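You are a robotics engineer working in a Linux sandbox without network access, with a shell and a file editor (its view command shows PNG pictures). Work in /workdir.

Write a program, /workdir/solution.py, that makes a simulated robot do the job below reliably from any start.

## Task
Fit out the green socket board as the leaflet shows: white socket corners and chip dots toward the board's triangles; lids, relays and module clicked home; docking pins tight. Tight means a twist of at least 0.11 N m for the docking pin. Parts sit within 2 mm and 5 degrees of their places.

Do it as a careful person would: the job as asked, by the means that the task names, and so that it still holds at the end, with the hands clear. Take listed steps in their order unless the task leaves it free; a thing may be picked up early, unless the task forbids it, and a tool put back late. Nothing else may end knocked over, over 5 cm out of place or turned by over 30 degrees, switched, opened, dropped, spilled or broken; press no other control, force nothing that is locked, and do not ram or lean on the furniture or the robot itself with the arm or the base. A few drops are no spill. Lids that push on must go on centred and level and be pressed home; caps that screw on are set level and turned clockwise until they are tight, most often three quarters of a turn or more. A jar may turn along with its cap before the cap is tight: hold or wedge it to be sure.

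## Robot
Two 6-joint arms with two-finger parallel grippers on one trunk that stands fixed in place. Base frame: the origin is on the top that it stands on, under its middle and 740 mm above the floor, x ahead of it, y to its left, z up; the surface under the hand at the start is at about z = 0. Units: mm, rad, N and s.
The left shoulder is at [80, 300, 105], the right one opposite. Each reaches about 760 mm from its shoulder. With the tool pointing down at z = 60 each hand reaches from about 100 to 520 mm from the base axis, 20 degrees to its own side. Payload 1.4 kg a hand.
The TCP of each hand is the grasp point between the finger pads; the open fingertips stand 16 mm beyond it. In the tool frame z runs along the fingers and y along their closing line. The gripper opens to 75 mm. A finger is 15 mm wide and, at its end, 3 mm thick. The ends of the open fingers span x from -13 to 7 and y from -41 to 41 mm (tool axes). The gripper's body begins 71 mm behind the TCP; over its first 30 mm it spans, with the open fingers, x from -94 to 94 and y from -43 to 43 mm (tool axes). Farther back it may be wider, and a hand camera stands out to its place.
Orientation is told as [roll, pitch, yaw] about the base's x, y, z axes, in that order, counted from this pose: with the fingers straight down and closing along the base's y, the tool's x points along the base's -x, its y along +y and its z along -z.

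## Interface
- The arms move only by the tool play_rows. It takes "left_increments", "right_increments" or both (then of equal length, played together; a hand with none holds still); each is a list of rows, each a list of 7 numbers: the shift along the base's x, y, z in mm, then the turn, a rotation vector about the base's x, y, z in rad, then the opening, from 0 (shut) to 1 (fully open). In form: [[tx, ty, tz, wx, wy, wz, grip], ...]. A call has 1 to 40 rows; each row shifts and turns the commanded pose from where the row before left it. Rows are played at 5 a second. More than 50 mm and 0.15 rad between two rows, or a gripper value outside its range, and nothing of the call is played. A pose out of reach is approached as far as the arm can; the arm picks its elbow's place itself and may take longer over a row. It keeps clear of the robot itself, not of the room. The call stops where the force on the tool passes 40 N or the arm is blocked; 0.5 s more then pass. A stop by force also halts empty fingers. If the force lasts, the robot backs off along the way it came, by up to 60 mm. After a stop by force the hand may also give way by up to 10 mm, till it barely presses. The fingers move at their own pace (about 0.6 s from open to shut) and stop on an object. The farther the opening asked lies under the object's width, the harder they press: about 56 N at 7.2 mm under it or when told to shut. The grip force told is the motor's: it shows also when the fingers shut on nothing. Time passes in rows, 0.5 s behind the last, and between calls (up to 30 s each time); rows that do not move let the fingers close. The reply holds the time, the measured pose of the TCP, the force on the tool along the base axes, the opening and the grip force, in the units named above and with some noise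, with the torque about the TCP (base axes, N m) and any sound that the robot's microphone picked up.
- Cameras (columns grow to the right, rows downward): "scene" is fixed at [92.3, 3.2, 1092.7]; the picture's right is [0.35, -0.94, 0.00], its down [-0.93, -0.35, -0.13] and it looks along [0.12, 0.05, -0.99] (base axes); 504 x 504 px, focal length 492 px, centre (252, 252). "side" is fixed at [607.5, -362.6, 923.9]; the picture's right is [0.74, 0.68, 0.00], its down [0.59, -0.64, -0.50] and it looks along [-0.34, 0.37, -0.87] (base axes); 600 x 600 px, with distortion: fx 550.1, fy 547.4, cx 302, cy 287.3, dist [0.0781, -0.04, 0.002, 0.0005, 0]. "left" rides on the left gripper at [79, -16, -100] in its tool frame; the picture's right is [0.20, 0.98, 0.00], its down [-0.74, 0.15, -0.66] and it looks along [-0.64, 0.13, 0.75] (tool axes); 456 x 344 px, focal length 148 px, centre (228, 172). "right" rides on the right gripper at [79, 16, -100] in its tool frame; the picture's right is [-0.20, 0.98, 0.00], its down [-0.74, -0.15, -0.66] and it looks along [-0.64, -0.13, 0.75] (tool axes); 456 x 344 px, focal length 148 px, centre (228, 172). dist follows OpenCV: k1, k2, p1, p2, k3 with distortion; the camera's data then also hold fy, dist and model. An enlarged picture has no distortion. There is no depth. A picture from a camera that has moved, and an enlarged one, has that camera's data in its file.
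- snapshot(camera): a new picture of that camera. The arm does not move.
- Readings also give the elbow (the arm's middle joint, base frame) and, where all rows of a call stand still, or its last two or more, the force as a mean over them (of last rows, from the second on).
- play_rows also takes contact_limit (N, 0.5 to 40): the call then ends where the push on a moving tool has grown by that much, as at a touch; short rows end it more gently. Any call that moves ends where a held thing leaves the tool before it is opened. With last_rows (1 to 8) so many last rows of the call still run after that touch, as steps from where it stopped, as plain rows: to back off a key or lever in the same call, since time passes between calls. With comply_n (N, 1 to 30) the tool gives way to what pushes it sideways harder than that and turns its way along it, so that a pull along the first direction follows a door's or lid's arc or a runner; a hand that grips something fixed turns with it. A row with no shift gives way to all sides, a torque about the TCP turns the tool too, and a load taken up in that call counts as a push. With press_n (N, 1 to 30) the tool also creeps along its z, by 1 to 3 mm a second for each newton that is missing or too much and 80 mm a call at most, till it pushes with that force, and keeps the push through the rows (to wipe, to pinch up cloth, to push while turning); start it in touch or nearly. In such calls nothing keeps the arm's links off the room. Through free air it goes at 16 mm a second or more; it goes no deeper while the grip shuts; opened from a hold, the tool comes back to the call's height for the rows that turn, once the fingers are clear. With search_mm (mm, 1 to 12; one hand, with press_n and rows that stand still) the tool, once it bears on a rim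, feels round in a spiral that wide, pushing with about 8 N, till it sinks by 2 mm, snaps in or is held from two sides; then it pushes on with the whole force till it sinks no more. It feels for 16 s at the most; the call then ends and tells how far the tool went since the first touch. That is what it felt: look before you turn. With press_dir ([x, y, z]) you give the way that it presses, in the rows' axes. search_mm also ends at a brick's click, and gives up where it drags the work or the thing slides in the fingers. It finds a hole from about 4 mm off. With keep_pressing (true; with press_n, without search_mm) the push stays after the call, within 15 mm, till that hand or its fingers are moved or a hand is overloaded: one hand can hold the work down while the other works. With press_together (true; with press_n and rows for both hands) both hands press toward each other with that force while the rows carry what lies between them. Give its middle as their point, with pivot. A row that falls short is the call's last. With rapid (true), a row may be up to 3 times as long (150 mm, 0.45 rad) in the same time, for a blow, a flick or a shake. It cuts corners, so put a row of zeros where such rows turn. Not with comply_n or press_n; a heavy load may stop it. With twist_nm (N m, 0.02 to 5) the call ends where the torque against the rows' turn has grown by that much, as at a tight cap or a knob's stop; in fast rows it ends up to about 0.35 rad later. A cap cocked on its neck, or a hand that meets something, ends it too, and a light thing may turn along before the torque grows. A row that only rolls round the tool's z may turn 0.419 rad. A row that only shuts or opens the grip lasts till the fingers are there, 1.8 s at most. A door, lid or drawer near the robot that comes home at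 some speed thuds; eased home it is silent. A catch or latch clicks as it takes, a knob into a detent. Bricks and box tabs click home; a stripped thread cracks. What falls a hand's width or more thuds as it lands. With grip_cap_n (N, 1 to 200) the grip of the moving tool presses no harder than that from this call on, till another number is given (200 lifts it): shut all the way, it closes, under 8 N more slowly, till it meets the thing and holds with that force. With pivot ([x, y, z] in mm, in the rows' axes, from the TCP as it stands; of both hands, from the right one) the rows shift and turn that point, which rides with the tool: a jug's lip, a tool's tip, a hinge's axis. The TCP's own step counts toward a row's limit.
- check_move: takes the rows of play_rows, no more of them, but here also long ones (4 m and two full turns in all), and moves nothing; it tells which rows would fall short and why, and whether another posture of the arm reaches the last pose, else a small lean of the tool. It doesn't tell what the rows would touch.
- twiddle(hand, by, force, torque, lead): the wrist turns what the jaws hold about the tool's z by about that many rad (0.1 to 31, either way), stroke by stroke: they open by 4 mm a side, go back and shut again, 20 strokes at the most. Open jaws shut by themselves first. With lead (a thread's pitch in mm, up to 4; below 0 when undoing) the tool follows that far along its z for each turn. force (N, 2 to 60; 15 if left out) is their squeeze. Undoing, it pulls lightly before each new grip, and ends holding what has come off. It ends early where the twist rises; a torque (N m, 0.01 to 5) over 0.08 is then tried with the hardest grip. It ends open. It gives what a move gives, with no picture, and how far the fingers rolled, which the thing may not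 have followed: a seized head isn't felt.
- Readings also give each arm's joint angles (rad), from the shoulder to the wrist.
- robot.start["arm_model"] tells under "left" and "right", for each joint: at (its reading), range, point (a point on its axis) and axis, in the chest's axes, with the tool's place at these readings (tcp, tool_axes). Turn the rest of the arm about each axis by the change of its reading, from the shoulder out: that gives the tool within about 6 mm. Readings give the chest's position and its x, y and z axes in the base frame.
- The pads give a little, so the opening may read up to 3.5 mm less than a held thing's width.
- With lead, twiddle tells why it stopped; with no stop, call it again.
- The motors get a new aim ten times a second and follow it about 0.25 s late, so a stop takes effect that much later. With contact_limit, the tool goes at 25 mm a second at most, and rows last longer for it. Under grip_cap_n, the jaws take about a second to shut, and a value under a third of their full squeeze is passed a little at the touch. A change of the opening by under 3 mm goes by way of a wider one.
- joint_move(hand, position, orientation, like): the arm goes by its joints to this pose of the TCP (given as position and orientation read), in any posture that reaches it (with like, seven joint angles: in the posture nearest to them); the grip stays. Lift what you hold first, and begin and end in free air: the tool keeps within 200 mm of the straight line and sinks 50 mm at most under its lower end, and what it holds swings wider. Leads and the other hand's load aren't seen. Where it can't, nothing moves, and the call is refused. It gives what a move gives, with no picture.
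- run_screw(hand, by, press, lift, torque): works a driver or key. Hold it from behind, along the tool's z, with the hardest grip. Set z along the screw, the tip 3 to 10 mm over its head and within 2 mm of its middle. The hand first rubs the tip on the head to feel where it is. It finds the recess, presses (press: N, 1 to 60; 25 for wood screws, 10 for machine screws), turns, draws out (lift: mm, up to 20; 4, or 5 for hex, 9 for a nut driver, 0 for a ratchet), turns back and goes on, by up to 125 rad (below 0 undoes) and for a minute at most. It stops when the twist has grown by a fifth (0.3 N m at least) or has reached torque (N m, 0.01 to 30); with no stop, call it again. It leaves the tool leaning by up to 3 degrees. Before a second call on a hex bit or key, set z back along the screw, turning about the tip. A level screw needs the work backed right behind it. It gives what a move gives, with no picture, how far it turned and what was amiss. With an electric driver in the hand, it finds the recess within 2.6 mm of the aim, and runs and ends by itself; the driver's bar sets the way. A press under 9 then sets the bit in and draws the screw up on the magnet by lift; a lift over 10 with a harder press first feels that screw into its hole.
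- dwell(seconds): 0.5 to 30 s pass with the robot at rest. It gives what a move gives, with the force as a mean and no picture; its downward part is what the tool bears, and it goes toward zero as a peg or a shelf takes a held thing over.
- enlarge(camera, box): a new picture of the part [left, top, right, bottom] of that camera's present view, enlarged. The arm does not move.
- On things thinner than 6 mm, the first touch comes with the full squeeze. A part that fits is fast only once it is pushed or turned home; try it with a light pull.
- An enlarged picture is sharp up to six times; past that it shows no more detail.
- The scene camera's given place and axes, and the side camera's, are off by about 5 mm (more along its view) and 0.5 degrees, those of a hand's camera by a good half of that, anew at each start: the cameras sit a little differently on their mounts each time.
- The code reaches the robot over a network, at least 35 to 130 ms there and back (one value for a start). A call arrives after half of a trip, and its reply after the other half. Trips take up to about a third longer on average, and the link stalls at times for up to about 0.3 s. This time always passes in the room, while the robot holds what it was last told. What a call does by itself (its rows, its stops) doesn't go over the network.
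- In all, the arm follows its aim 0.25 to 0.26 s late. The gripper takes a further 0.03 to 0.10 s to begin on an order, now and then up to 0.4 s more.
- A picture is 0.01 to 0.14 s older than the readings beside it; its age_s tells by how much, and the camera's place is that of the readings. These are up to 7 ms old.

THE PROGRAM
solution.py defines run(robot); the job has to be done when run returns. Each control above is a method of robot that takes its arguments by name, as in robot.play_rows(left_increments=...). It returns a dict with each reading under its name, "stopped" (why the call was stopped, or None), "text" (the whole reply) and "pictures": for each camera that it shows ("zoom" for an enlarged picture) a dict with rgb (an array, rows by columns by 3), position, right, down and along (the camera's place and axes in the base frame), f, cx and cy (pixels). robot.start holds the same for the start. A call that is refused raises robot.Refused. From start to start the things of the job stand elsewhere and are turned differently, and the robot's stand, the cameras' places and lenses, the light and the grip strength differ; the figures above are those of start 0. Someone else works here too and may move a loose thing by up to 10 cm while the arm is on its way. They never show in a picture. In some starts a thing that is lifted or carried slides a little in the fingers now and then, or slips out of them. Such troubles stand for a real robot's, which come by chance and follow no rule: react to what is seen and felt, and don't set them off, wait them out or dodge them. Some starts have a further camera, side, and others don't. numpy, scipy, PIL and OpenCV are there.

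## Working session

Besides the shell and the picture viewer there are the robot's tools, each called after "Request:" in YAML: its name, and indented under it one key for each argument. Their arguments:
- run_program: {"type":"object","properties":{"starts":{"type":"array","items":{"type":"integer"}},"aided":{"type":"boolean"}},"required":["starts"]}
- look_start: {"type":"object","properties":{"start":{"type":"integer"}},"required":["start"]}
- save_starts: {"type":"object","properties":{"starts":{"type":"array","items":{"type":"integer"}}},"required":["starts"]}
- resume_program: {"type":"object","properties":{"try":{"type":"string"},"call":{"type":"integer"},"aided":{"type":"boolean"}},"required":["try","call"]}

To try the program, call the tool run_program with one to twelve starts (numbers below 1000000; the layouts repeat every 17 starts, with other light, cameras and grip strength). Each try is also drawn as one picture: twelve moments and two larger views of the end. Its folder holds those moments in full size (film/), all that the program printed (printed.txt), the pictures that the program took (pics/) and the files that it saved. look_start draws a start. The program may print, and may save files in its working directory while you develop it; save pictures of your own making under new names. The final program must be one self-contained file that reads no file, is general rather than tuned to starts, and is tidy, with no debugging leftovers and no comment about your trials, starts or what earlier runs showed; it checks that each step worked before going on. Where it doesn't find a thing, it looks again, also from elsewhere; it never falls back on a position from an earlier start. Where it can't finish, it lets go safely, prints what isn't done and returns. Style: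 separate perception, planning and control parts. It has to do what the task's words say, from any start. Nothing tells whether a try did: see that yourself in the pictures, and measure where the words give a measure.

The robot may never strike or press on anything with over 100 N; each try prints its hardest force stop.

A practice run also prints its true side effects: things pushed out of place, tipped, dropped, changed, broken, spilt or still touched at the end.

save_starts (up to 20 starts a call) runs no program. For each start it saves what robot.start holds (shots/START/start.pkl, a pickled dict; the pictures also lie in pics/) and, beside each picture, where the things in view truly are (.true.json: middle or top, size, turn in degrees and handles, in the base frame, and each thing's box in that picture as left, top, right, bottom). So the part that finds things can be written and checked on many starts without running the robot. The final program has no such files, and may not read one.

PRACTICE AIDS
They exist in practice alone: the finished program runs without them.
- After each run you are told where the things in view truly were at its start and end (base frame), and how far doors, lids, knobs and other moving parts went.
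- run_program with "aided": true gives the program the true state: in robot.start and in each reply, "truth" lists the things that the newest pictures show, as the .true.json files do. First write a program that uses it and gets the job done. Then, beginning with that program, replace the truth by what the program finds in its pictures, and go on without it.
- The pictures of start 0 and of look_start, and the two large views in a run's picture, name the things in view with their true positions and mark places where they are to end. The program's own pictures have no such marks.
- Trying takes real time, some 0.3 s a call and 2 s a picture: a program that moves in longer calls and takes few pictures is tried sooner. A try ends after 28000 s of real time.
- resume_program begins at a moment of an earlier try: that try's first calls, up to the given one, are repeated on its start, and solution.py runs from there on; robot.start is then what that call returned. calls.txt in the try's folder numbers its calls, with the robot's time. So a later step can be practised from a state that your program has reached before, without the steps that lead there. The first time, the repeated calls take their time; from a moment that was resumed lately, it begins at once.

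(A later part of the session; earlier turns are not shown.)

```bash
cd /workdir && cat src/74_survey.py src/78_screwing.py src/80_job.py
```

```text
# ======================================================================
# Control: looking over the bench
# ======================================================================

class Survey:
    """Keeps the record of the bench true to what the cameras show."""

    TILES = 3
    AT_REST, STRETCHED, INWARD = (), (12 * DEG, 320), (-38 * DEG, 205)  # stances of the arms, which hide different things

    def __init__(self, hands):
        self.hands, self.link, self.bench = hands, hands.link, hands.bench
        self.wide = View(self.link.robot.start["pictures"]["scene"])
        self.camera = self.wide.frame
        self.stance = self.AT_REST  # in which the arms leave the board in view
        self.first = None           # the map from before any part was moved
        self.hidden = []            # strangers that the parked arms hide
        self.blind_spots = None     # points of the table that the fixed camera does not see

    def _screens(self, looking=None):
        """The robot, as far as it can hide things; `looking` is the arm whose own camera is used."""
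        bodies = list(self.bench.fixtures)
        for arm in self.hands.arms.values():
            bodies += [(solid, frame, grow) for solid, frame, grow in arm_bodies(arm.model, arm.joints, arm.width)
                       if arm is not looking or solid.depth(transform(inverse(frame) @ arm.pose, arm.model.mount[:3, 3])) < -30]
        return bodies

    def _scene_map(self, stance):
        """A map from the fixed camera, for which the resting arms swing to a stance and back."""
        self.hands.swing(*stance)
        width, height = self.wide.width / self.TILES, self.wide.height / self.TILES
        view = stitched([[self.link.enlarge("scene", [column * width, row * height, (column + 1) * width, (row + 1) * height])
                          for column in range(self.TILES)] for row in range(self.TILES)])
        table = TableMap(view, self.camera, self._screens())
        self.hands.swing()
        return table

    def find_board(self):
        """Find the board, and level the fixed camera by it."""
        fits = {}
        for stance in (self.AT_REST, self.STRETCHED, self.INWARD):
            table = self._scene_map(stance)
            fit = table.find_board()
            if fit is not None:
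                fits[stance] = fit
                if table.shows(transform(fit.pose, BOARD_SHAPE.points)).mean() > 0.7:
                    break
        if not fits:
            raise Setback("the board is not to be seen")
        self.stance, fit = max(fits.items(), key=lambda item: item[1].evidence)
        self.bench.board = flat_pose(*fit.pose[:2, 3], 0, yaw_of(fit.pose))
        self.camera = self.bench.board @ inverse(fit.pose) @ self.camera

    def first_look(self):
        bench = self.bench
        bench.fixtures = robot_bodies(self.hands.models.values())
        tables = [self._scene_map(self.stance), self._scene_map(self.INWARD)]
        bench.fixtures += list(filter(None, [table.find_leaflet(bench) for table in tables]))[:1]
        self._set_tray([table.find_tray(bench) for table in tables])
        spare = discover([PartFinder(table, bench) for table in tables], bench)
        self.first = tables[0]
        self.hidden = [body for body in tables[1].find_strangers(bench) if not self.first.shows(body[0].corners.mean(0)[None])[0]]
        self.hidden += [(solid, part.pose, 1.0) for part in spare for solid in part.kind.hull]
        self._set_strangers(self.first)
        spots = self._spots()
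        self.blind_spots = spots[~np.any([table.shows(spots, 14) for table in tables], 0)]
        self._search(self.blind_spots, KINDS)

    def _set_tray(self, fits):
        best = max(filter(None, fits), key=lambda fit: fit.evidence, default=None)
        if best is not None:
            self.bench.tray = flat_pose(*best.pose[:2, 3], 0, yaw_of(best.pose))

    def _set_strangers(self, table=None):
        """Note what else stands on the table; what has turned out to be a part is no stranger."""
        def strange(body):
            middle = transform(body[1], body[0].corners.mean(0))
            return all(math.dist(middle[:2], part.middle[:2]) > part.kind.radius + 8 for part in self.bench.parts)

        self.hidden = list(filter(strange, self.hidden))
        self.bench.strangers = table.find_strangers(self.bench) + self.hidden if table else list(filter(strange, self.bench.strangers))

    def _follow_carriers(self, table):
        """Notice where the board or the tray has been shifted."""
        bench = self.bench
        fit = table.track(BOARD_SHAPE, bench.board, bench.screens())
        fit = fit if fit.support > 0.45 else table.find_board(bench.screens()) or fit
        if fit.support > 0.45 and (gap(fit.pose, bench.board) > np.array([1.5, 0.8 * DEG])).any():
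            bench.move_board(flat_pose(*fit.pose[:2, 3], 0, yaw_of(fit.pose)))
        if bench.tray is None or table.track(TRAY_SHAPE, bench.tray, bench.screens()).evidence < 0:
            self._set_tray([table.find_tray(bench)])

    def _review(self, table):
        """Forget the parts that have gone from their places, and find those that are missing."""
        finder = PartFinder(table, self.bench, self.first)
        for part in list(self.bench.parts):
            if not part.mounted and not part.left_on and not finder.still_there(part):
                self.bench.parts.remove(part)
        discover([finder], self.bench)

    def refresh(self):
        """Park the arms and bring the record up to date; returns the map."""
        for arm in self.hands.arms.values():
            self.hands.park(arm)
        table = self._scene_map(self.stance)
        self._follow_carriers(table)
        self._review(table)
        self._set_strangers(table)
        return table

    def inspect(self, seats):
        """Reopen those of these seats whose parts are seen to be gone."""
        finder = PartFinder(self.refresh(), self.bench, self.first)
        for seat in seats:
            if finder.has_left(seat.part):
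                self.bench.parts.remove(seat.part)
                seat.reopen()

    def find(self, kind):
        """Look for a part of this kind from more and more places, until one is found."""
        def again():
            self.bench.phantoms.clear()
            self.refresh()

        for look in (lambda: self._review(self._scene_map(self.INWARD)), lambda: self._search(self.blind_spots, [kind]), again,
                     lambda: self._search(self._spots(), [kind])):
            if not self.bench.loose(kind):
                look()
        self._set_strangers()

    def reconsider(self, kind):
        """Look at the loose parts of a kind from near by, where they may turn out to lie otherwise or to be none."""
        for part in self.bench.loose(kind):
            table = self._look_at(part.middle)
            if table is not None and table.shows(part.middle[None], 14)[0]:
                self.bench.parts.remove(part)
                discover([PartFinder(table, self.bench)], self.bench)
                self.bench.phantoms.append(part)

    def _spots(self):
        """Points all over the table at which a part could lie."""
        spots = at_height(list(itertools.product(range(40, 630, 20), range(-480, 481, 20))), 12)
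        fixtures = Clutter(self.bench.fixtures)
        return np.array([spot for spot in spots if within_reach(*spot[:2]) and fixtures.room(spot[None], 8) > 0])

    def _search(self, spots, kinds):
        """Look at these points with the hands' cameras, for as long as parts of these kinds are missing."""
        while len(spots) and any(self.bench.missing(kind) > 0 for kind in kinds):
            near = np.linalg.norm(spots[:, None] - spots, axis=2) < 75
            densest = (near.sum(1) / (150 + np.linalg.norm(spots[:, :2] - [250, 0], axis=1))).argmax()
            table = self._look_at(spots[densest])
            done = near[densest] if table is None else table.shows(spots, 14) | (np.linalg.norm(spots - spots[densest], axis=1) < 25)
            spots = spots[~done]
            if table is not None:
                discover([PartFinder(table, self.bench)], self.bench)
                self._set_strangers()

    def _look_at(self, target):
        """A map from a hand's camera of the table round a point; None where no hand can see it."""
        for arm, tool in viewpoints(self.hands, target):
            try:
                self.hands.park(self.hands.other(arm))
                self.hands.travel(arm, tool)
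            except Setback:
                continue
            arm.stand()
            view, camera = arm.look(target, 95)
            return TableMap(view, camera, self._screens(arm))
        return None


def viewpoints(hands, target):
    """Arms and their poses, the best first, from which a hand's camera shows the table round a point."""
    options, probes = [], at_height(circle(50, *target[:2], 8), target[2])
    for arm, radius, heading, roll in itertools.product(hands.arms.values(), (210, 290, 370), range(-60, 31, 15), range(-100, 101, 50)):
        tool = rest_pose(arm.model, heading * DEG, radius, 150) @ turn(EZ, roll * DEG)
        camera, wide = tool @ arm.model.mount, arm.model.wide
        local = transform(inverse(camera), target)
        if local[2] > 0 and wide.contains(wide.project(local), 30) and np.linalg.norm(local) < 480:
            bodies = hands.bench.fixtures + [(solid, tool, 6.0) for solid in hand_at(arm.side, arm.width).solids[:-2]]
            hidden = np.any([solid.hides(*(transform(inverse(frame), points) for points in (camera[:3, 3], probes)), grow)
                             for solid, frame, grow in bodies], 0)
            options.append((np.linalg.norm(local) ** 2 / local[2] + 900 * hidden.mean(), arm, tool))
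    for cost, arm, tool in sorted(options, key=lambda option: option[0])[:12]:
        if cost < 1000 and hands.mover(arm).fits(tool, 15):
            yield arm, tool


class Screwing:
    """Turns a docking pin that stands in its bush down its thread until it is tight."""

    GRIP, TWIST = 35.0, 0.22    # N and N m: the fingers slip at well over this twist, and well under what strips the thread
    OPENING, STEP, PITCH = 32.0, 0.13, 1.0
    STROKES = 30

    def __init__(self, mounting, seat):
        self.mounting, self.hands, self.bench = mounting, mounting.hands, mounting.bench
        self.seat, self.place = seat, self.bench.board @ seat.place
        self.clutter = Clutter(self.bench.bodies([seat.part]))

    def _arc(self, arm, tool, axis, direction):
        """The poses through which the tool can turn about the pin, until something is in the way."""
        mover, poses = Mover(arm.model, self.clutter, self.OPENING), []
        for angle in np.arange(1, 48) * self.STEP * direction:
            turned = pose(axis) @ turn(EZ, angle) @ pose(-axis) @ tool
            if not mover.fits(turned, -1.0) or arm.model.actual.margin(turned) < 0.12:
                break
            poses.append(turned)
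        return poses

    @staticmethod
    def _grip_pose(goal, height, yaw):
        """The upright tool round the collar of a pin that stands this high over its seat."""
        return pose(goal[:3, 3] + EZ * (height + PIN.floor + 0.5 + TIP), rotation(EZ * yaw) @ TOOL_DOWN)

    def _approach(self):
        """Bring the arm that has the longest strokes to just over the pin; returns that arm."""
        options = [(self._arc(arm, self._grip_pose(self.place, 0, yaw), self.place[:3, 3], -1), arm)
                   for arm in self.hands.arms.values() for yaw in np.arange(12) * 30 * DEG]
        arc, arm = max(options, key=lambda option: len(option[0]) + 6 * (gap(option[1].pose, self.place)[0] < 120))
        if len(arc) < 3:
            raise Setback(f"no hand can turn the {self.seat.name}")
        self.hands.park(self.hands.other(arm))
        arm.opening = self.OPENING
        self.hands.travel(arm, shifted(arc[len(arc) // 2], EZ * 62))
        arm.stand()
        return arm

    def stroke(self, arm, tool, axis):
        """Turn clockwise as far as the hand can go; tells the angle, and whether the twist stopped it."""
        arc = self._arc(arm, tool, axis, -1)
        sinking = np.linspace(0.6, 0.6 + len(arc) * self.STEP * self.PITCH / (2 * math.pi), len(arc))
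        before = arm.pose
        free = not arc or arm.visit([shifted(turned, -EZ * z) for turned, z in zip(arc, sinking)], may_stop=True, twist_nm=self.TWIST)
        return -yaw_of(arm.pose @ inverse(before)) % (2 * math.pi), not free

    def _sight(self, arm, height):
        """The seat's true pose, and how high over it the pin stands."""
        view, camera = arm.look(self.place[:3, 3] + EZ * 25, 50)
        fix = self.mounting.sight_board(arm, view, camera, [(PIN.screen, shifted(self.place, EZ * height), 2.0)], 4)
        goal = fix @ self.place
        fit = search_shape(PIN.shape, shifted(goal, EZ * height), spread([0.4, 0.4, 2], [3 * DEG, 3 * DEG, 0.1 * DEG]),
                           view, camera, 5, [arm.fingers(), (BOARD_SHAPE, fix @ self.bench.board, -0.3)])
        if fit.support < 0.4 or fit.pose[2, 2] < math.cos(8 * DEG):
            self.seat.reopen()
            raise Setback(f"the {self.seat.name} does not stand in its bush")
        return goal, float(np.clip(fit.pose[2, 3] - goal[2, 3], 0, PIN.plug))

    def _tighten(self, arm):
        height, stops = PIN_ENTRY, 0
        for _ in range(self.STROKES):
            goal, height = self._sight(arm, height)
            if stops >= 2 and height < 1.2:
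                return
            tool = self._grip_pose(goal, height, yaw_of(pose(axes=arm.pose[:3, :3] @ TOOL_DOWN)))
            arc = [tool] + self._arc(arm, tool, goal[:3, 3], 1)
            arm.line(tool, 5)
            arm.visit(arc)
            arm.settle(arc[-1])
            arm.set_opening(0, grip_cap_n=self.GRIP)
            if abs(arm.width - 19) > 2.5:
                raise Setback(f"the {arm.side} hand did not get hold of the {self.seat.name}")
            angle, stopped = self.stroke(arm, arc[-1], goal[:3, 3])
            stops = stops + 1 if stopped and (not stops or angle < 1.6) else int(stopped)
            arm.set_opening(self.OPENING, may_stop=True)
        raise Setback(f"the {self.seat.name} is not yet tight")

    def run(self):
        arm = self._approach()
        try:
            self._tighten(arm)
            self.seat.finished = True
        finally:
            arm.set_opening(self.OPENING, may_stop=True, grip_cap_n=200)
            arm.nudge(EZ * max(0, 100 - arm.pose[2, 3]), 10)


# ======================================================================
# The job
# ======================================================================

class Impasse(Setback):
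    """As things lie, there is no way to go on with a step."""


@dataclass
class Step:
    """One step of the leaflet, and how it has gone so far."""
    seats: list
    tries: int = 14
    failed: list = field(default_factory=list)  # picks that came to nothing
    staged: bool = False                        # whether a part has been set down to be taken anew

    @property
    def ready(self):
        return [seat for seat in self.seats if seat.ready]

    @property
    def kind(self):
        return self.seats[0].kind


class Job:
    """Works through the leaflet. After any setback it frees the hands, looks again and plans anew."""

    ROUNDS = 3
    EASES = Ease(), Ease(1.5), Ease(1.5, False), Ease(1.5, False, (16 * DEG, -16 * DEG, 24 * DEG, -24 * DEG))

    def __init__(self, robot):
        self.bench = Bench()
        self.hands = Hands(Link(robot), self.bench)
        self.survey, self.handling, self.mounting = Survey(self.hands), Handling(self.hands), Mounting(self.hands)
        self.leaflet = leaflet_steps()

    @property
    def seats(self):
        return [seat for seats in self.leaflet for seat in seats]

    def planner(self, part, seat, ease=Ease()):
        return Planner(self.bench, self.hands.models, self.hands.allows, part, seat, ease)

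    def choose(self, step):
        """A loose part, a seat for it, and the pick that starts it on its way there."""
        planners = {pair: self.planner(*pair) for pair in itertools.product(self.bench.loose(step.kind), step.ready)}
        pairs = [pair for pair in planners if planners[pair].on_seat] or planners
        costs = {pair: getattr(planners[pair].straight(step.failed), "cost", 20.0) for pair in pairs}

        def total(pair):
            return costs[pair] * 1.01 + sum(cost for other, cost in costs.items() if not set(other) & set(pair))

        for may_stage, ease in itertools.product([False] * step.staged + [True], self.EASES):
            for part, seat in sorted(costs, key=total):
                access = self.planner(part, seat, ease).pick(step.failed, may_stage)
                if access is not None:
                    return part, seat, access
        if not step.failed:
            raise Impasse(f"no hand can get the {step.kind.name} to its seat")
        step.failed.clear()
        return self.choose(step)

    def advance(self, step):
        """Bring a part to one of the step's seats, or to a spot from which it can get there."""
        for _ in range(3):
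            part, seat, access = self.choose(step)
            step.failed.append(access)
            arm = self.handling.pick(part, access)
            if arm is not None and access.mounts:
                self.mounting.mount(arm, seat, access, on_seat=True)
            elif arm is not None:
                self.carry(arm, seat, step)
            step.failed.pop()
            if arm is not None:
                return

    def carry(self, arm, seat, step):
        while arm.part is not None:
            ways = (self.planner(arm.part, seat, ease).onward(arm.side, arm.grasp) for ease in (Ease(0.8), Ease(2.0, False)))
            way = next(filter(None, ways), None)
            if way is None:
                raise Setback(f"the {seat.kind.name} cannot get to its seat as it is held")
            if isinstance(way, Handover):
                arm = self.handling.hand_over(arm, way)
            elif way.mounts:
                self.mounting.mount(arm, seat, way)
            else:
                self.handling.set_down(arm, way)
                step.staged = True

    def free_hands(self):
        """Set down what the hands hold, and lift them clear of the table."""
        for arm in self.hands.arms.values():
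            if arm.part is None:
                arm.set_opening(max(arm.opening, arm.width + 4.5), may_stop=True)
            if arm.pose[2, 3] < 75:
                arm.nudge(EZ * min(75 - arm.pose[2, 3], 45), 8, may_stop=True)
        for arm in self.hands.arms.values():
            if arm.part is not None:
                self.hands.park(self.hands.other(arm))
                access = self.planner(arm.part, Seat("", arm.part.kind, np.eye(4)), Ease(1.0)).anywhere(arm.side, arm.grasp)
                if access is None:
                    raise Setback(f"there is no place to set the {arm.part.kind.name} down")
                self.handling.set_down(arm, access)

    def attempt(self, step):
        step.tries -= 1
        self.free_hands()
        self.survey.refresh()
        if all(seat.part is None for seat in step.ready):
            self.survey.find(step.kind)
            if not self.bench.loose(step.kind):
                step.tries = 0
                raise Setback(f"no {step.kind.name} is to be found")
            try:
                self.advance(step)
            except Impasse:
                step.tries -= 4
                self.survey.reconsider(step.kind)
                raise
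        for seat in step.ready:
            if seat.part is not None:
                Screwing(self.mounting, seat).run()

    def work(self):
        """Always take up the first step that can go on; then see that all that was mounted is still there."""
        steps = [Step(seats) for seats in self.leaflet]
        while step := next((step for step in steps if step.ready and step.tries > 0), None):
            try:
                self.attempt(step)
            except Setback as setback:
                print(f"Setback: {setback}.")
        self.free_hands()
        filled = [seat for seat in self.seats if seat.finished]
        self.survey.inspect([seat for seat in filled if all(other.under is not seat for other in filled)])

    def prepare(self):
        self.survey.find_board()
        for arm in self.hands.arms.values():
            Calibration(self.hands, arm).run()
        self.survey.first_look()

    def run(self):
        try:
            self.prepare()
            for _ in range(self.ROUNDS):
                if not all(seat.finished for seat in self.seats):
                    self.work()
        except Setback as setback:
            print(f"Gave up: {setback}.")
        undone = [seat.name for seat in self.seats if not seat.finished]
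        print("Not done: " + ", ".join(undone) + "." if undone else "The board is fitted out.")


def run(robot):
    Job(robot).run()
```

```bash
cd /workdir && cat src/60_clearance.py src/62_routes.py src/50_closeups.py src/38_bench.py
```

```text
# ======================================================================
# Planning: keeping the hand, its load and the arm clear of things
# ======================================================================

TIP = 16.0
FINGER_LEVELS = [(TIP, -6, 6, 0, 3), (2, -20, 6.5, 0, 5.3), (-19, -40, 7, 0, 9.5), (-33, -60, 7, 0, 16),
                 (-42, -94, 7, 0, 24), (-57, -94, 7, 0, 32)]


class Hand:
    """The room that a gripper takes at one opening: points in its tool frame, each with a distance to keep."""

    def __init__(self, side, opening):
        camera_y = -16 if side == "left" else 16
        rails = 112 + max(0, opening - 35)
        self.solids = finger_solids(opening, FINGER_LEVELS) + [box(100, rails, -80, -57, -40)]
        points = np.concatenate([surface_points(solid, 4 if solid.corners[:, 2].min() > 0 else 11) for solid in self.solids])
        points = np.unique(points.round(2), axis=0)
        balls = np.array([(-44, 0, -z, 42) for z in (100, 130, 160)] + [(84, camera_y, -106, 24)]
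                         + [(x, camera_y / 2, -128 + x / 4, 14) for x in (0, 20, 40, 60)], float)
        self.solids += [octagon(76, -175, -80, -44), box(36, 36, -124, -88, 84, camera_y), box(80, 24, -138, -105, 30, camera_y / 2)]
        self.points = np.concatenate([points, balls[:, :3]])
        self.margins = np.concatenate([0.5 + 0.06 * (TIP - points[:, 2]), balls[:, 3]])

    @cached_property
    def clutter(self):
        return Clutter((solid, np.eye(4), 0.0) for solid in self.solids)


@lru_cache(maxsize=None)
def _hand(side, opening):
    return Hand(side, opening)


def hand_at(side, opening):
    return _hand(side, round(opening))


def arm_balls(points):
    """Balls, as middles and radii, that cover the upper arm, the forearm and the wrist."""
    _, shoulder, elbow, wrist, side, _ = points
    middles = np.concatenate([np.linspace(shoulder, elbow, 6), np.linspace(elbow, wrist, 6)[1:], [side]])
    return middles, np.full(len(middles), 48.0)


class Clutter:
    """Convex bodies on the table, each given as a solid, its pose and how far to grow it."""

    def __init__(self, bodies):
        self.bodies = list(bodies)
        count = max([len(solid.planes) for solid, _, _ in self.bodies], default=1)
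        self.planes = np.zeros((len(self.bodies), count, 4), np.float32)
        self.low, self.high = np.zeros((2, len(self.bodies), 3))
        for number, (solid, frame, grow) in enumerate(self.bodies):
            planes = solid.planes @ inverse(frame) - [0, 0, 0, grow]
            self.planes[number] = planes[np.arange(count) % len(planes)]
            corners = transform(frame, solid.corners)
            self.low[number], self.high[number] = corners.min(0) - grow, corners.max(0) + grow

    def room(self, points, margins, enough=20.0):
        """The least distance of the points from any body, less their margins; `enough` at the most."""
        reach = (np.broadcast_to(margins, len(points)) + enough)[:, None]
        above, below = points + reach, points - reach
        bodies = np.flatnonzero(((self.low < above.max(0)) & (self.high > below.min(0))).all(1))
        if not len(bodies):
            return enough
        near = ((self.low[bodies, None] < above) & (self.high[bodies, None] > below)).all(2)
        body, point = np.nonzero(near)
        if not len(body):
            return enough
        planes = self.planes[bodies[body]]
        distance = (np.einsum("nkj,nj->nk", planes[..., :3], points[point]) + planes[..., 3]).max(1)
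        return min(enough, (distance - reach[point, 0]).min() + enough)


def arm_bodies(model, joints, opening):
    """An arm that stands still, as bodies for the other one to keep clear of."""
    tool, points, _ = model.actual.chain(joints)
    bodies = [(solid, tool, 8.0) for solid in hand_at(model.side, opening).solids]
    for start, end in zip(points[1:4], points[2:5]):
        axes = Rotation.align_vectors([end - start], [EZ])[0].as_matrix()
        bodies.append((octagon(90, -40, np.linalg.norm(end - start) + 40), pose(start, axes), 5.0))
    return bodies + [(octagon(150, -60, 75), pose(points[2]), 5.0)]


def backed(tool, distance):
    return shifted(tool, -tool[:3, 2] * distance)


def rest_pose(model, heading=28 * DEG, radius=205, height=140):
    """The hand pointing down, at a heading that counts outward from straight ahead."""
    heading *= 1 if model.side == "left" else -1
    position = model.base + radius * np.array([math.cos(heading), math.sin(heading)])
    return pose([*position, height], rotation(EZ * heading) @ TOOL_DOWN)


def gateway(model, tool):
    """A pose over the open table from which the hand can head for a tool pose near the robot's body."""
    offset = tool[:2, 3] - model.base
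    heading = math.atan2(offset[1], offset[0]) * (1 if model.side == "left" else -1)
    return rest_pose(model, np.clip(heading, -45 * DEG, 45 * DEG), 240)


class Mover:
    """One arm among the things on the table, with its fingers at some opening and perhaps a load."""

    JOINT_MARGIN = 0.04
    ANY_RADIUS = (0, 999)

    def __init__(self, model, clutter, opening, load=None, tips_on_table=False):
        self.model, self.arm, self.clutter = model, model.actual, clutter
        self.hand = hand_at(model.side, opening)
        self.points, self.margins = self.hand.points, self.hand.margins
        if load is not None:
            self.points, self.margins = np.concatenate([self.points, load]), np.append(self.margins, np.full(len(load), 0.5))
        self.off_table = self.points[:, 2] < (-4 if tips_on_table else np.inf)

    def reaches(self, tool):
        return self.arm.margin(tool) > self.JOINT_MARGIN

    def room(self, joints, enough):
        """How far the hand, its load and the arm stay from touching anything; `enough` at the most."""
        tool, axes, _ = self.arm.chain(joints)
        points = transform(tool, self.points)
        middles, radii = arm_balls(axes)
        own = np.linalg.norm(points[::4, None] - middles[:6], axis=2) - radii[:6] - self.margins[::4, None] / 2
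        return min(self.clutter.room(points, self.margins, enough), self.clutter.room(middles[4:], radii[4:], enough),
                   (points[:, 2] - self.margins)[self.off_table].min(), own.min())

    def fits(self, tool, room=0.0):
        return self.reaches(tool) and self.room(self.arm.solve(tool), room + 1) >= room

    def leaned(self, tool, pivot=None, room=None):
        """The pose, leaned about a point toward or away from the arm's base as little as it takes; else None."""
        pivot = tool[:3, 3] if pivot is None else pivot
        axis = np.cross(unit(np.append(pivot[:2] - self.arm.base, 0)), EZ)
        for lean in sorted(range(-45, 61, 3), key=abs):
            result = pose(pivot) @ turn(axis, lean * DEG) @ pose(-pivot) @ tool
            if self.reaches(result) if room is None else self.fits(result, room):
                return result
        return None

    def _lifted(self, joints, height, radius=ANY_RADIUS):
        tool = self.arm.chain(joints)[0]
        offset = tool[:2, 3] - self.arm.base
        position = self.arm.base + unit(offset) * np.clip(np.linalg.norm(offset), *radius)
        result = self.leaned(pose([*position, max(height, tool[2, 3])], tool[:3, :3]))
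        return joints if result is None else self.arm.solve(result)

    def _slack(self, route, worst):
        """The least room along a route beyond what is wanted, which is little at its ends; gives up below `worst`."""
        steps = np.array([route[0]] + joint_steps(self.arm, route, 14.0, 0.1))
        way = np.append(0, np.cumsum(np.abs(np.diff(steps, axis=0) * [350, 350, 300, 200, 170, 100]).max(1)))
        wanted = np.minimum(np.minimum(way, way[-1] - way) * 0.2 - 1.5, 12.0)
        slack = 0.0
        for joints, room in zip(steps[1:-1], wanted[1:-1]):
            slack = min(slack, self.room(joints, max(room, 0) + 1) - room)
            if slack < worst:
                break
        return slack

    def _arch(self, start, end, heading, radius, height):
        """A route at some height and range of radius; given a heading, the wrist does its turning there."""
        middle = [self._lifted(joints, height, radius) for joints in (start, end)]
        if heading is not None:
            swing = self.arm.solve(rest_pose(self.model, heading))[0]
            middle[1:1] = [np.append(swing, joints[1:]) for joints in middle]
        return [start, self._lifted(start, height), *middle, self._lifted(end, height), end]

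    def _arches(self, start, end):
        if gap(self.arm.chain(start)[0], self.arm.chain(end)[0])[0] < 45:
            yield [start, end]
        for way in itertools.product((None, -20 * DEG), (self.ANY_RADIUS, (190, 400), (230, 300)), (90, 115, 145, 200)):
            yield self._arch(start, end, *way)

    def _exits(self, joints):
        """These joint angles, and others with more room to which the way from them is free."""
        tool, random = self.arm.chain(joints)[0], np.random.default_rng(0)
        nearby = (nudged(backed(tool, random.uniform(0, 90)), random.normal(size=6) * [50, 50, 30, 0.2, 0.2, 0.2]) for _ in range(120))
        roomy = (self.arm.solve(other) for other in itertools.chain([gateway(self.model, tool)], nearby) if self.fits(other, 15))
        return [joints, *itertools.islice((other for other in roomy if self._slack([joints, other], -4) >= -4), 8)]

    def _detours(self, start, end):
        pairs = itertools.product(enumerate(self._exits(start)), enumerate(self._exits(end)))
        for (_, first), (_, last) in sorted(pairs, key=lambda pair: pair[0][0] + pair[1][0]):
            yield [start, *self._arch(first, last, None, self.ANY_RADIUS, 0), end]

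    def route(self, start, goal, allowed):
        """Joint waypoints from joint angles to a tool pose, over and round what is in the way; None if there are none."""
        best, most = None, -10.0
        for routes, enough in ((self._arches, 0), (self._detours, -5)):
            for route in routes(start, self.arm.solve(goal)) if best is None else ():
                slack = self._slack(route, most)
                if slack > most and allowed(route):
                    best, most = route, slack
                if most >= enough:
                    break
        return best


def joint_steps(arm, route, shift, spin):
    """Joint angles along a route, so close together that the tool's steps stay under these sizes."""
    steps = []
    for start, end in zip(route, route[1:]):
        if np.abs(end - start).max() < 1e-4:
            continue
        tools = [arm.chain(joints)[0] for joints in np.linspace(start, end, 5)]
        longest = np.max([gap(a, b) for a, b in zip(tools, tools[1:])], axis=0)
        steps += list(np.linspace(start, end, math.ceil(4.3 * (longest / [shift, spin]).max()) + 1)[1:])
    return steps or [route[-1]]


# ======================================================================
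# Perception: close-ups from a hand's camera
# ======================================================================

def fit_resting(kind, place, view, camera, screens, reach):
    """A part that rests within `reach` mm of a pose. Its height is known better than its size in the picture tells."""
    doubt = spread([reach / 2, reach / 2, 0.2], [0.4 * DEG, 0.4 * DEG, 5 * DEG])
    return search_shape(kind.shape, place, doubt, view, camera, reach, screens, np.array([-5, 0, 5]) * DEG, 3)


def has_paint(kind, place, view, camera):
    """Whether a picture shows the part's colour where the part should be."""
    middle = kind.core.corners.mean(0)
    points = transform(inverse(camera) @ place, middle + 0.65 * (surface_points(kind.core, 4) - middle))
    colours = cv2.remap(view.rgb, view.project(points)[None].astype(np.float32), None, cv2.INTER_LINEAR)
    paints = sort_tints(tint_of(np.log(colours + np.float32(4))))
    matches = paints[kind.paint]
    if kind is CHIP:
        matches |= paints["green"]
    elif kind.paint == "black":
        matches &= colours.max(2) < 0.75 * np.median(view.rgb.max(2))
    return matches.mean() > 0.3


def recognise(kind, middle, view, camera, screens, bench):
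    """A part that rests in any way near this point, or None."""
    pixel = np.linalg.norm(middle - camera[:3, 3]) / view.focal[0]
    table = TableMap(view.reduced(min(1.0, pixel / 0.55)), camera, screens)
    finder = PartFinder(table, bench)
    seen = finder.explain(kind, table.cells(at_height(circle(2 * kind.radius + 12, *middle[:2]), middle[2])), finder.free())
    return seen and fit_resting(kind, seen.fit.pose, view, camera, screens + bench.screens(), 4)


def squared(kind, hold):
    """A part's pose in the tool's frame as shut fingers leave it: centred between them and flat against them."""
    closing = hold[1, :3]
    if kind is PIN:
        axis = unit(closing * [1, 1, 0])
    else:
        axis = np.array(nearest_axis(closing), float)
    axes = rotation(np.cross(hold[:3, :3] @ axis, EY)) @ hold[:3, :3]
    return pose(transform(hold, kind.middle) * [1, 0, 1] - axes @ kind.middle, axes)


def fit_held(kind, hold, tool, view, camera, screens, reach):
    """A part between the fingers, within `reach` mm of this pose in the tool's frame.

    With no reach it is taken not to have slid: a small part, whose range and tilt show badly, keeps them.
    """
    guess, keeps = tool @ squared(kind, hold), not reach and (kind is CHIP or kind.range_error > 0)
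    doubt = spread([2.0, 0.5, 2.0], [1 * DEG, (0.7 if keeps or kind is CHIP else 4) * DEG, 1 * DEG], tool[:3, :3])
    if reach:
        return search_shape(kind.shape, guess, doubt, view, camera, reach, screens)
    if keeps:
        sight = np.append(unit(transform(guess, kind.middle) - camera[:3, 3]), np.zeros(3))
        doubt = np.linalg.inv(np.linalg.inv(doubt) + np.outer(sight, sight) / 0.15 ** 2)
    return fit_shape(kind.shape, guess, doubt, [(view, camera)], screens, tool @ hold)


def track_held(kind, hold, tool, view, camera, screens, known):
    """A part between the fingers. A hold that is `known` stands, unless the picture clearly shows the part elsewhere."""
    fit = partial(fit_held, kind, hold, tool, view, camera, screens)
    found = fit(5)
    if found.support < 0.45:
        found = best_supported([found, fit(12)])
    if not known:
        return found
    kept = fit(0)
    moves = transform(found.pose, kind.core.corners) - transform(kept.pose, kind.core.corners)
    across = np.linalg.norm(np.cross(moves, unit(kept.pose[:3, 3] - camera[:3, 3])), axis=1).mean()
    return found if found.support > kept.support + 0.04 and (across > 1.0 or kept.support < 0.4) else kept


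def misfits(kind):
    """Poses, over its seat, of a part that has not gone in: on the rim, with one edge in, or stuck halfway."""
    tilt = kind.plug / np.ptp(kind.core.corners[:, 0])
    tilts = SIDES if kind is CHIP else [*SIDES, (0, 0)]
    return [pose(EZ * kind.plug)] + [pose(EZ * kind.plug / 2, rotation(np.array([x, y, 0]) * tilt)) for x, y in tilts]


def fit_seated(kind, place, view, camera, screens):
    """A part that was let go on a seat: flat in it, unless the picture speaks for a misfit."""
    sights = [(view, camera)]
    flat = fit_shape(kind.shape, place, spread([0.7, 0.7, 0.3], [0.5 * DEG, 0.5 * DEG, 2 * DEG]), sights, screens)
    doubt = spread([1.2, 1.2, 0.3], [0.7 * DEG, 0.7 * DEG, 2 * DEG])
    faulty = best_supported(fit_shape(kind.shape, place @ misfit, doubt, sights, screens) for misfit in misfits(kind))
    if flat.support > max(0.5, faulty.support - (0.15 if kind is CHIP else 0.07)):
        return flat
    doubt = spread([4, 4, 0.3], [0.7 * DEG, 0.7 * DEG, 5 * DEG])
    astray = best_supported(search_shape(kind.shape, place @ misfit, doubt, view, camera, 7, screens, np.array([-6, 0, 6]) * DEG)
                            for misfit in misfits(kind))
    return astray if astray.support > max(flat.support, faulty.support) + 0.07 else best_supported([flat, faulty])


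def fit_board(board, view, camera, screens, reach):
    """The board, within `reach` mm of a pose, in a picture that shows a piece of it."""
    doubt = spread([2.0, 2.0, 1.0], [0.3 * DEG, 0.3 * DEG, 1 * DEG])
    if not reach:
        return fit_shape(BOARD_SHAPE, board, doubt, [(view, camera)], screens)
    return search_shape(BOARD_SHAPE, board, doubt, view, camera, reach, screens)


# ======================================================================
# What is known about the bench
# ======================================================================

@dataclass(eq=False)
class Part:
    kind: Kind
    pose: np.ndarray
    doubt: float = 3.0      # how far it may be from that pose
    mounted: bool = False
    left_on: "Seat" = None  # the seat on which it was left without being mounted

    @property
    def middle(self):
        return transform(self.pose, self.kind.middle)

    @property
    def up(self):
        """The axis of its own that points up."""
        return nearest_axis(self.pose[2, :3])


@dataclass(eq=False)
class Seat:
    name: str
    kind: Kind
    place: np.ndarray       # the mounted part's pose in the board's frame
    clicks: bool = False
    under: "Seat" = None    # the seat that has to be filled first
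    part: Part = None
    finished: bool = False  # a docking pin is in its seat before it is tight

    @property
    def ready(self):
        return not self.finished and (self.under is None or self.under.finished)

    def fill(self, part, place):
        part.pose, part.doubt, part.mounted = place, 0.0, True
        self.part, self.finished = part, self.kind is not PIN

    def reopen(self):
        """Count the part in it as a loose one again."""
        self.part.mounted, self.part.doubt, self.part.left_on = False, 2.0, self
        self.part, self.finished = None, False


def leaflet_steps():
    """The seats, step by step as on the leaflet."""
    def stack(kind, z, under=(None, None), clicks=False):
        return [Seat(f"{kind.name} on site {number + 1}", kind, pose((*SITES[number], PCB_TOP + z)), clicks, under[number])
                for number in range(2)]

    def relays(kind, numbers):
        return [Seat(f"{kind.name} in K{k}", kind, pose((*RELAY_BASES[k - 1], BASE_TOP - kind.plug)), True) for k in numbers]

    pins = [Seat(f"{side} docking pin", PIN, pose((*bush, BUSH_TOP - PIN.plug))) for side, bush in zip(("left", "right"), BUSHES)]
    sockets = stack(SOCKET, 0)
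    chips = stack(CHIP, 12, sockets)
    lids = stack(LID, 6.7, chips, True)
    module = Seat("module in the ID slot", MODULE, pose((*MODULE_SLOT, SLOT_TOP - MODULE.plug)), True)
    return [pins, sockets, chips, lids, stack(SINK, 15.7, lids), relays(ORANGE_RELAY, (1, 3)), relays(BLACK_RELAY, (2, 4)), [module]]


@dataclass
class Bench:
    board: np.ndarray = None
    tray: np.ndarray = None
    parts: list = field(default_factory=list)       # on the table or on the board, not in a hand
    fixtures: list = field(default_factory=list)    # bodies that stay where they are
    strangers: list = field(default_factory=list)   # bodies over things that are no part of the job
    phantoms: list = field(default_factory=list)    # parts that seemed to be there from afar, but not from near by

    def carriers(self):
        """The bodies of the board and of the tray."""
        return [(solid, self.board, 0.0) for solid in BOARD_HULL] + [(solid, self.tray, 0.5) for solid in TRAY_HULL if self.tray is not None]

    def move_board(self, board):
        for part in self.parts:
            if part.mounted or part.left_on:
                part.pose = board @ inverse(self.board) @ part.pose
        self.board = board

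    def pedestals(self):
        """The poses of chips on the tray."""
        return [self.tray @ pose((x, y, PEDESTAL_TOP)) for x, y in PEDESTALS if self.tray is not None]

    def bodies(self, without=(), strangers=True):
        parts = [(solid, part.pose, part.doubt) for part in self.parts if part not in without for solid in part.kind.hull]
        return self.fixtures + self.carriers() + parts + (self.strangers if strangers else [])

    def has_room_for(self, part):
        """Whether nothing that is known speaks against a part at this place."""
        return (part.middle[2] > self.floor(part.middle) - 3
                and all(np.linalg.norm(other.middle - part.middle) > 12 for other in self.parts)
                and all(np.linalg.norm(other.middle - part.middle) > 5 for other in self.phantoms if other.kind is part.kind))

    def missing(self, kind):
        return kind.count - sum(part.kind is kind for part in self.parts)

    def loose(self, kind):
        return [part for part in self.parts if part.kind is kind and not part.mounted]

    def floor(self, point, slant=(0, 0), rise=0.0):
        """The height of what a thing would rest on at this point of the table.

        Seen along a slant, the thing's middle, `rise` over its foot, moves off the point by `slant` for each mm of height.
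        """
        bodies = self.carriers() + [(solid, part.pose, 0.0) for part in self.parts if part.mounted for solid in part.kind.hull]
        tops = [0.0]
        for solid, frame, _ in bodies:
            top = transform(frame, solid.corners)[:, 2].max()
            if solid.depth(transform(inverse(frame), [*(point[:2] + np.multiply(slant, top + rise)), top - 0.5])) > 0:
                tops.append(top)
        return max(tops)

    def screens(self, without=()):
        """The parts, as screens for fits."""
        return [(part.kind.screen, part.pose, 0.5) for part in self.parts if part not in without]


def robot_bodies(models):
    """The robot's own stand: the middle column, and each arm's foot."""
    middle = pose([*np.mean([model.foot[:2] - model.base for model in models], 0), 0])
    bodies = [(octagon(105, 0, 130), middle, 4.0), (octagon(60, 0, 700), middle @ turn(EY, -10 * DEG), 4.0)]
    for model in models:
        bodies += [(box(74, 204, 0, 6), pose(model.foot), 2.0), (octagon(80, 0, 140), pose(model.foot), 4.0)]
    return bodies


def leaflet_body(start, end):
    """A sheet that leans back from a line on the table, which runs from right to left."""
    half = np.linalg.norm(end - start) / 2
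    rings = [at_height(rectangle(300 - lean, 2 * half, 150 + lean / 2), z) for lean, z in ((0, 0), (145, 265))]
    along = end - start
    return Solid("", *rings), flat_pose(*(start + end) / 2, 0, math.atan2(-along[0], along[1])), 3.0
```

```bash
cd /workdir && cat exp/dbg.py build.py ed.py; cat cfg.py
```

```text
# ---- dev trace (appended by build.py) ----
import time,os,sys,pickle,traceback,functools
from PIL import Image
_T=open('trace.txt','w',buffering=1); NC=[0]; T0=time.time(); DEPTH=[0]; JOB=[None]
def tr(*a): _T.write(f'{NC[0]:4d} '+' '*DEPTH[0]+' '.join(map(str,a))+'\n')
def f1(x,n=1): return '['+' '.join(f'{v:.{n}f}' for v in np.ravel(x))+']'
def dd(a,b): s,r=difference(a,b); return f1(s,1)+f1(r/DEG,1)
_print=print
def print(*a): tr('PRINT',*a); _print(NC[0],*a)
class Cap(Exception): pass
_call=Link.call; LOOK=[None,[]]
def flush():
    if LOOK[0] is not None and LOOK[1]:
        view,cam,n=LOOK[0]; im=cv2.resize(view.rgb,None,fx=1.5,fy=1.5,interpolation=cv2.INTER_CUBIC)
        for k,(tag,shape,place,scr) in enumerate(LOOK[1]):
            o=Outline(view,cam,shape,place,scr)
            for u in np.round((o.pixels+.5)*1.5-.5).astype(int): im[max(0,u[1]):u[1]+2,max(0,u[0]):u[0]+1]=[(255,0,255),(255,255,0),(0,255,255)][k%3]
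        Image.fromarray(im).save(f'o{n:04d}_{LOOK[1][0][0]}.jpg',quality=82)
    LOOK[0]=None; LOOK[1]=[]
def call(self,control,**a):
    NC[0]+=1
    if NC[0]>CFG.get('cap',2300): tr('CAP'); raise Cap()
    r=_call(self,control,**a)
    if control=='play_rows':
        x={k:v for k,v in r.items() if not k.startswith(('left_','right_','chest','stops so','stopped in')) and 'joints allow' not in k and k not in('t','stopped','text','pictures','truth')}
        if r['stopped'] or x: tr('  !!',r['stopped'] or '',x or '')
    return r
Link.call=call
_look=Arm.look
def look(self,*a):
    flush(); v,c=_look(self,*a); LOOK[0]=(v,c,NC[0]); return v,c
Arm.look=look
def _fit(name,shape,scr,guess):
    f=globals()[name]
    @functools.wraps(f)
    def g(*a,**k):
        r=f(*a,**k)
        if r is not None and LOOK[0] is not None and sys._getframe(1).f_code.co_name not in('fit_resting','fit_held','fit_board','find_slab','recognise'):
            LOOK[1].append((name[-5:].strip('_'),shape(a),r.pose,scr(a))); tr(f'  {name} {r.support:.2f} len {r.length:.0f}',dd(guess(a),r.pose) if guess else nearest_axis(r.pose[2,:3]))
        return r
    globals()[name]=g
_fit('fit_resting',lambda a:a[0].shape,lambda a:a[4],lambda a:a[1])
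_fit('recognise',lambda a:a[0].shape,lambda a:a[4],None)
_fit('fit_held',lambda a:a[0].shape,lambda a:a[5],lambda a:a[2]@a[1])
_fit('fit_seated',lambda a:a[0].shape,lambda a:a[4],lambda a:a[1])
_fit('fit_board',lambda a:BOARD_SHAPE,lambda a:a[3],lambda a:a[0])
_fit('search_shape',lambda a:a[0],lambda a:a[6] if len(a)>6 else [],lambda a:a[1])
def show(x):
    if isinstance(x,Access): return f'Acc({x.side} w{x.grasp.width} gap{(x.opening-x.grasp.width)/2:.0f} lean{math.degrees(math.acos(min(1,-x.tool[2,2]))):.0f} at{f1(x.place[:3,3],0)} c{x.cost:.1f}{" mounts"*x.mounts})'
    if isinstance(x,Handover): return f'Handover(w{x.grasp.width} c{x.cost:.1f})'
    if isinstance(x,Part): return f'{x.kind.name}{f1(x.middle,0)}{"" if x.up==UP else x.up}'
    if isinstance(x,(Seat,Kind)): return x.name
    if isinstance(x,Arm): return x.side
    if isinstance(x,Step): return f'{x.seats[0].kind.name} tries {x.tries} failed {len(x.failed)}'
    if isinstance(x,(list,tuple)): return '('+', '.join(map(show,x))+')'
    if isinstance(x,np.ndarray): return f1(x[:3,3] if x.shape==(4,4) else x) if x.size<=16 else f'{len(x)} pts'
    if isinstance(x,float): return f'{x:.2f}'
    return str(x) if isinstance(x,(bool,int,str,type(None),np.bool_)) else ''
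def watch(cls,*names,after=None,quiet=False):
    for name in names:
        def make(f,name):
            def g(self,*a,**k):
                t=time.process_time()
                if not quiet: tr(name,*map(show,a)); DEPTH[0]+=1
                try: r=f(self,*a,**k)
                except Setback as e: tr('SETBACK',e); raise
                finally: DEPTH[0]-=not quiet
                t=time.process_time()-t
                if quiet or after or (r is not None and show(r)) or t>8: tr('=',name,show(r),after(self,a,r) if after else '',f'cpu {t:.0f}s' if t>3 else '')
                return r
            return g
        setattr(cls,name,make(getattr(cls,name),name))
def force(arm): return f'F{f1(arm.reading("contact_force"),0)} w{arm.width}'
watch(Job,'choose','attempt'); watch(Handling,'pick','set_down','hand_over'); watch(Mounting,'mount','_insert'); watch(Survey,'_look_at')
watch(Mounting,'_measure',quiet=True,after=lambda s,a,r:'OFF '+dd(r,a[0].held_pose)+' '+force(a[0]))
watch(Mounting,'_click_home','_slide_home','_comes_free',quiet=True,after=lambda s,a,r:f're {a[0].range_error:.1f} '+force(a[0]))
watch(Arm,'press',quiet=True,after=lambda s,a,r:force(s))
_lg=Arm.let_go
def let_go(self,o):
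    f=sys._getframe(1)
    if f.f_code.co_name=='mount':
        M=f.f_locals['self']; h=self.hold; g=M._measure(self,f.f_locals['place']); s_,r=difference(g,self.held_pose); al=unit(self.sight*[1,1,0])
        tr(f'SEATED {self.part.kind.name} along {s_@al:.1f} across {s_@np.cross(EZ,al):.1f} h {s_[2]:.1f} re {self.range_error:.1f} sz {self.sight[2]:.2f}',f1(r/DEG),force(self)); self.hold=h
    return _lg(self,o)
Arm.let_go=let_go
_al=Hands.allows
def allows(self,tools):
    n=NC[0]; r=_al(self,tools)
    if not r and NC[0]>n: tr('refused',{s:f1(p[-1][:3,3],0) for s,p in tools.items()})
    return r
Hands.allows=allows
watch(Arm,'take',quiet=True,after=lambda s,a,r:force(s))
watch(Screwing,'_approach'); watch(Survey,'reconsider'); watch(Mounting,'_stays'); watch(Screwing,'stroke',quiet=True,after=lambda s,a,r:f'tq {a[0].reading("wrist_torque")[2]} '+force(a[0])); watch(Screwing,'_sight',quiet=True)
_det=Mover._detours
def det(self,*a): tr('DETOURS'); return _det(self,*a)
Mover._detours=det
def drawmap(t,bench,name):
    im=(np.exp(t.logarithms)).clip(0,255).astype(np.uint8).copy(); im[~t.seen]=im[~t.seen]//3+np.array([50,0,50],np.uint8)
    for bodies,c in ((bench.bodies(strangers=False),(255,255,0)),(bench.strangers,(255,0,255))):
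        for solid,f,g in bodies:
            P=transform(f,solid.corners); P=P[P[:,2]<P[:,2].min()+1] if c[1]==0 else P
            cv2.polylines(im,[cv2.convexHull(np.round(t.cells(P)[:,::-1]).astype(np.int32))],True,c,1)
    Image.fromarray(im[::-1,::-1]).save(name,quality=85)
_discover=discover
def discover(finders,bench):
    n=len(bench.parts); r=_discover(finders,bench)
    if len(bench.parts)>n: tr('found',*map(show,bench.parts[n:]),'| missing',[k.name for k in KINDS if bench.missing(k)>0],'spare',len(r))
    elif any(bench.missing(k)>0 for k in KINDS): tr('missing',[k.name for k in KINDS if bench.missing(k)>0])
    for k,F in enumerate(finders): drawmap(F.table,bench,f'm{NC[0]:04d}_{k}.jpg')
    return r
_still=PartFinder.still_there
def still(self,p):
    r=_still(self,p)
    if not r: tr('GONE',show(p))
    return r
PartFinder.still_there=still
watch(PartFinder,'has_left',quiet=True,after=lambda s,a,r:show(a[0])+' %.2f %.2f'%(s.paint(a[0].kind)[s.table.cover([(a[0].kind.core,a[0].pose,0.)])].mean(),s.fit(a[0].kind,a[0].pose,s.screens(a[0].middle,[a[0]])).support))
_hp=has_paint
def has_paint(*a):
    r=_hp(*a)
    if not r: tr('NO PAINT')
    return r
watch(Bench,'move_board',quiet=True,after=lambda s,a,r:f1(s.board[:2,3]))
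def save(job):
    b,h,S=job.bench,job.hands,job.survey; first=S.first
    small=type('M',(),{})
    D=dict(nc=NC[0],start=START[0],board=b.board,tray=b.tray,fixtures=b.fixtures,strangers=b.strangers,hidden=S.hidden,blind=S.blind_spots,camera=S.camera,
      parts=[(KINDS.index(p.kind),p.pose,p.doubt,p.mounted) for p in b.parts],seats=[[b.parts.index(s.part) if s.part else None for s in st] for st in job.leaflet],
      arms={s:(a.model.errors,a.opening) for s,a in h.arms.items()})
    for k in ('fixtures','strangers','hidden'): D[k]=[(so.corners.reshape(2,-1,3),f,g) for so,f,g in D[k]]
    if not os.path.exists('first.pkl'): pickle.dump((first.logarithms.astype(np.float16),first.seen),open('first.pkl','wb'))
    if len(glob.glob('state*.pkl')): D['start']=None
    pickle.dump(D,open(f'state{NC[0]}.pkl','wb')); tr('STATE',NC[0],'t',h.link.readings['t'],'real %.0f cpu %.0f'%(time.time()-T0,time.process_time()))
import glob; START=[None]
_refresh=Survey.refresh
def refresh(self):
    if not any(a.part for a in self.hands.arms.values()) and sys._getframe(1).f_code.co_name=='attempt': save(JOB[0])
    return _refresh(self)
Survey.refresh=refresh
def load(robot,path):
    D=pickle.load(open(path,'rb')); d=os.path.dirname(path); now=robot.start
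    START[0]=next(x for x in (pickle.load(open(p,'rb'))['start'] for p in glob.glob(d+'/state*.pkl')) if x)
    class R: start=START[0]
    job=Job(R); job.hands.link.robot=robot; job.hands.link.readings=now if 'left_position' in now else robot.dwell(seconds=.5); b,S=job.bench,job.survey; NC[0]=D['nc']
    for k in ('fixtures','strangers','hidden'): D[k]=[(Solid('',*c),f,g) for c,f,g in D[k]]
    b.board,b.tray,b.fixtures,b.strangers,S.hidden,S.blind_spots,S.camera=[D[k] for k in('board','tray','fixtures','strangers','hidden','blind','camera')]
    b.parts=[Part(KINDS[k],*x) for k,*x in D['parts']]; S.first=type('M',(),{})(); S.first.logarithms,S.first.seen=pickle.load(open(d+'/first.pkl','rb'))
    for st,ix in zip(job.leaflet,D['seats']):
        for s,i in zip(st,ix): s.part=None if i is None else b.parts[i]; s.finished=i is not None
    for s,a in job.hands.arms.items(): a.model.set_errors(D['arms'][s][0]); a.opening=D['arms'][s][1]
    job.prepare=lambda:None
    return job
CFG={}
if os.path.exists('/workdir/cfg.py'): exec(open('/workdir/cfg.py').read())
def run(robot):
    if robot.start.get('t',0)>1 or 'arm_model' not in robot.start: job=load(robot,CFG['state'])
    else: START[0]=robot.start; job=Job(robot)
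    JOB[0]=job
    if 'skip' in CFG: job.leaflet=[st for k,st in enumerate(job.leaflet) if k not in CFG['skip']]
    if 'hook' in CFG: CFG['hook'](job)
    try: job.run()
    except Cap: _print('CAPPED')
    except BaseException: tr(traceback.format_exc()); raise
    finally: flush(); _print('calls',NC[0],'t',job.hands.link.readings['t'],'real %.0f cpu %.0f'%(time.time()-T0,time.process_time()))
import sys,glob
parts=[open(f).read() for f in sorted(glob.glob('/workdir/src/*.py'))]
open('/workdir/lib.py','w').write(''.join(parts))
extra=''.join('\n\n'+open(f).read() for f in sys.argv[1:])
open('/workdir/solution.py','w').write(''.join(parts)+extra)
def edit(p,*pairs):
    p=p if '/' in p else __import__('glob').glob('/workdir/src/'+p+'*')[0]
    s=open(p).read()
    for a,b in pairs:
        assert s.count(a)==1,(p,a,s.count(a))
        s=s.replace(a,b)
    open(p,'w').write(s)
CFG={}
```

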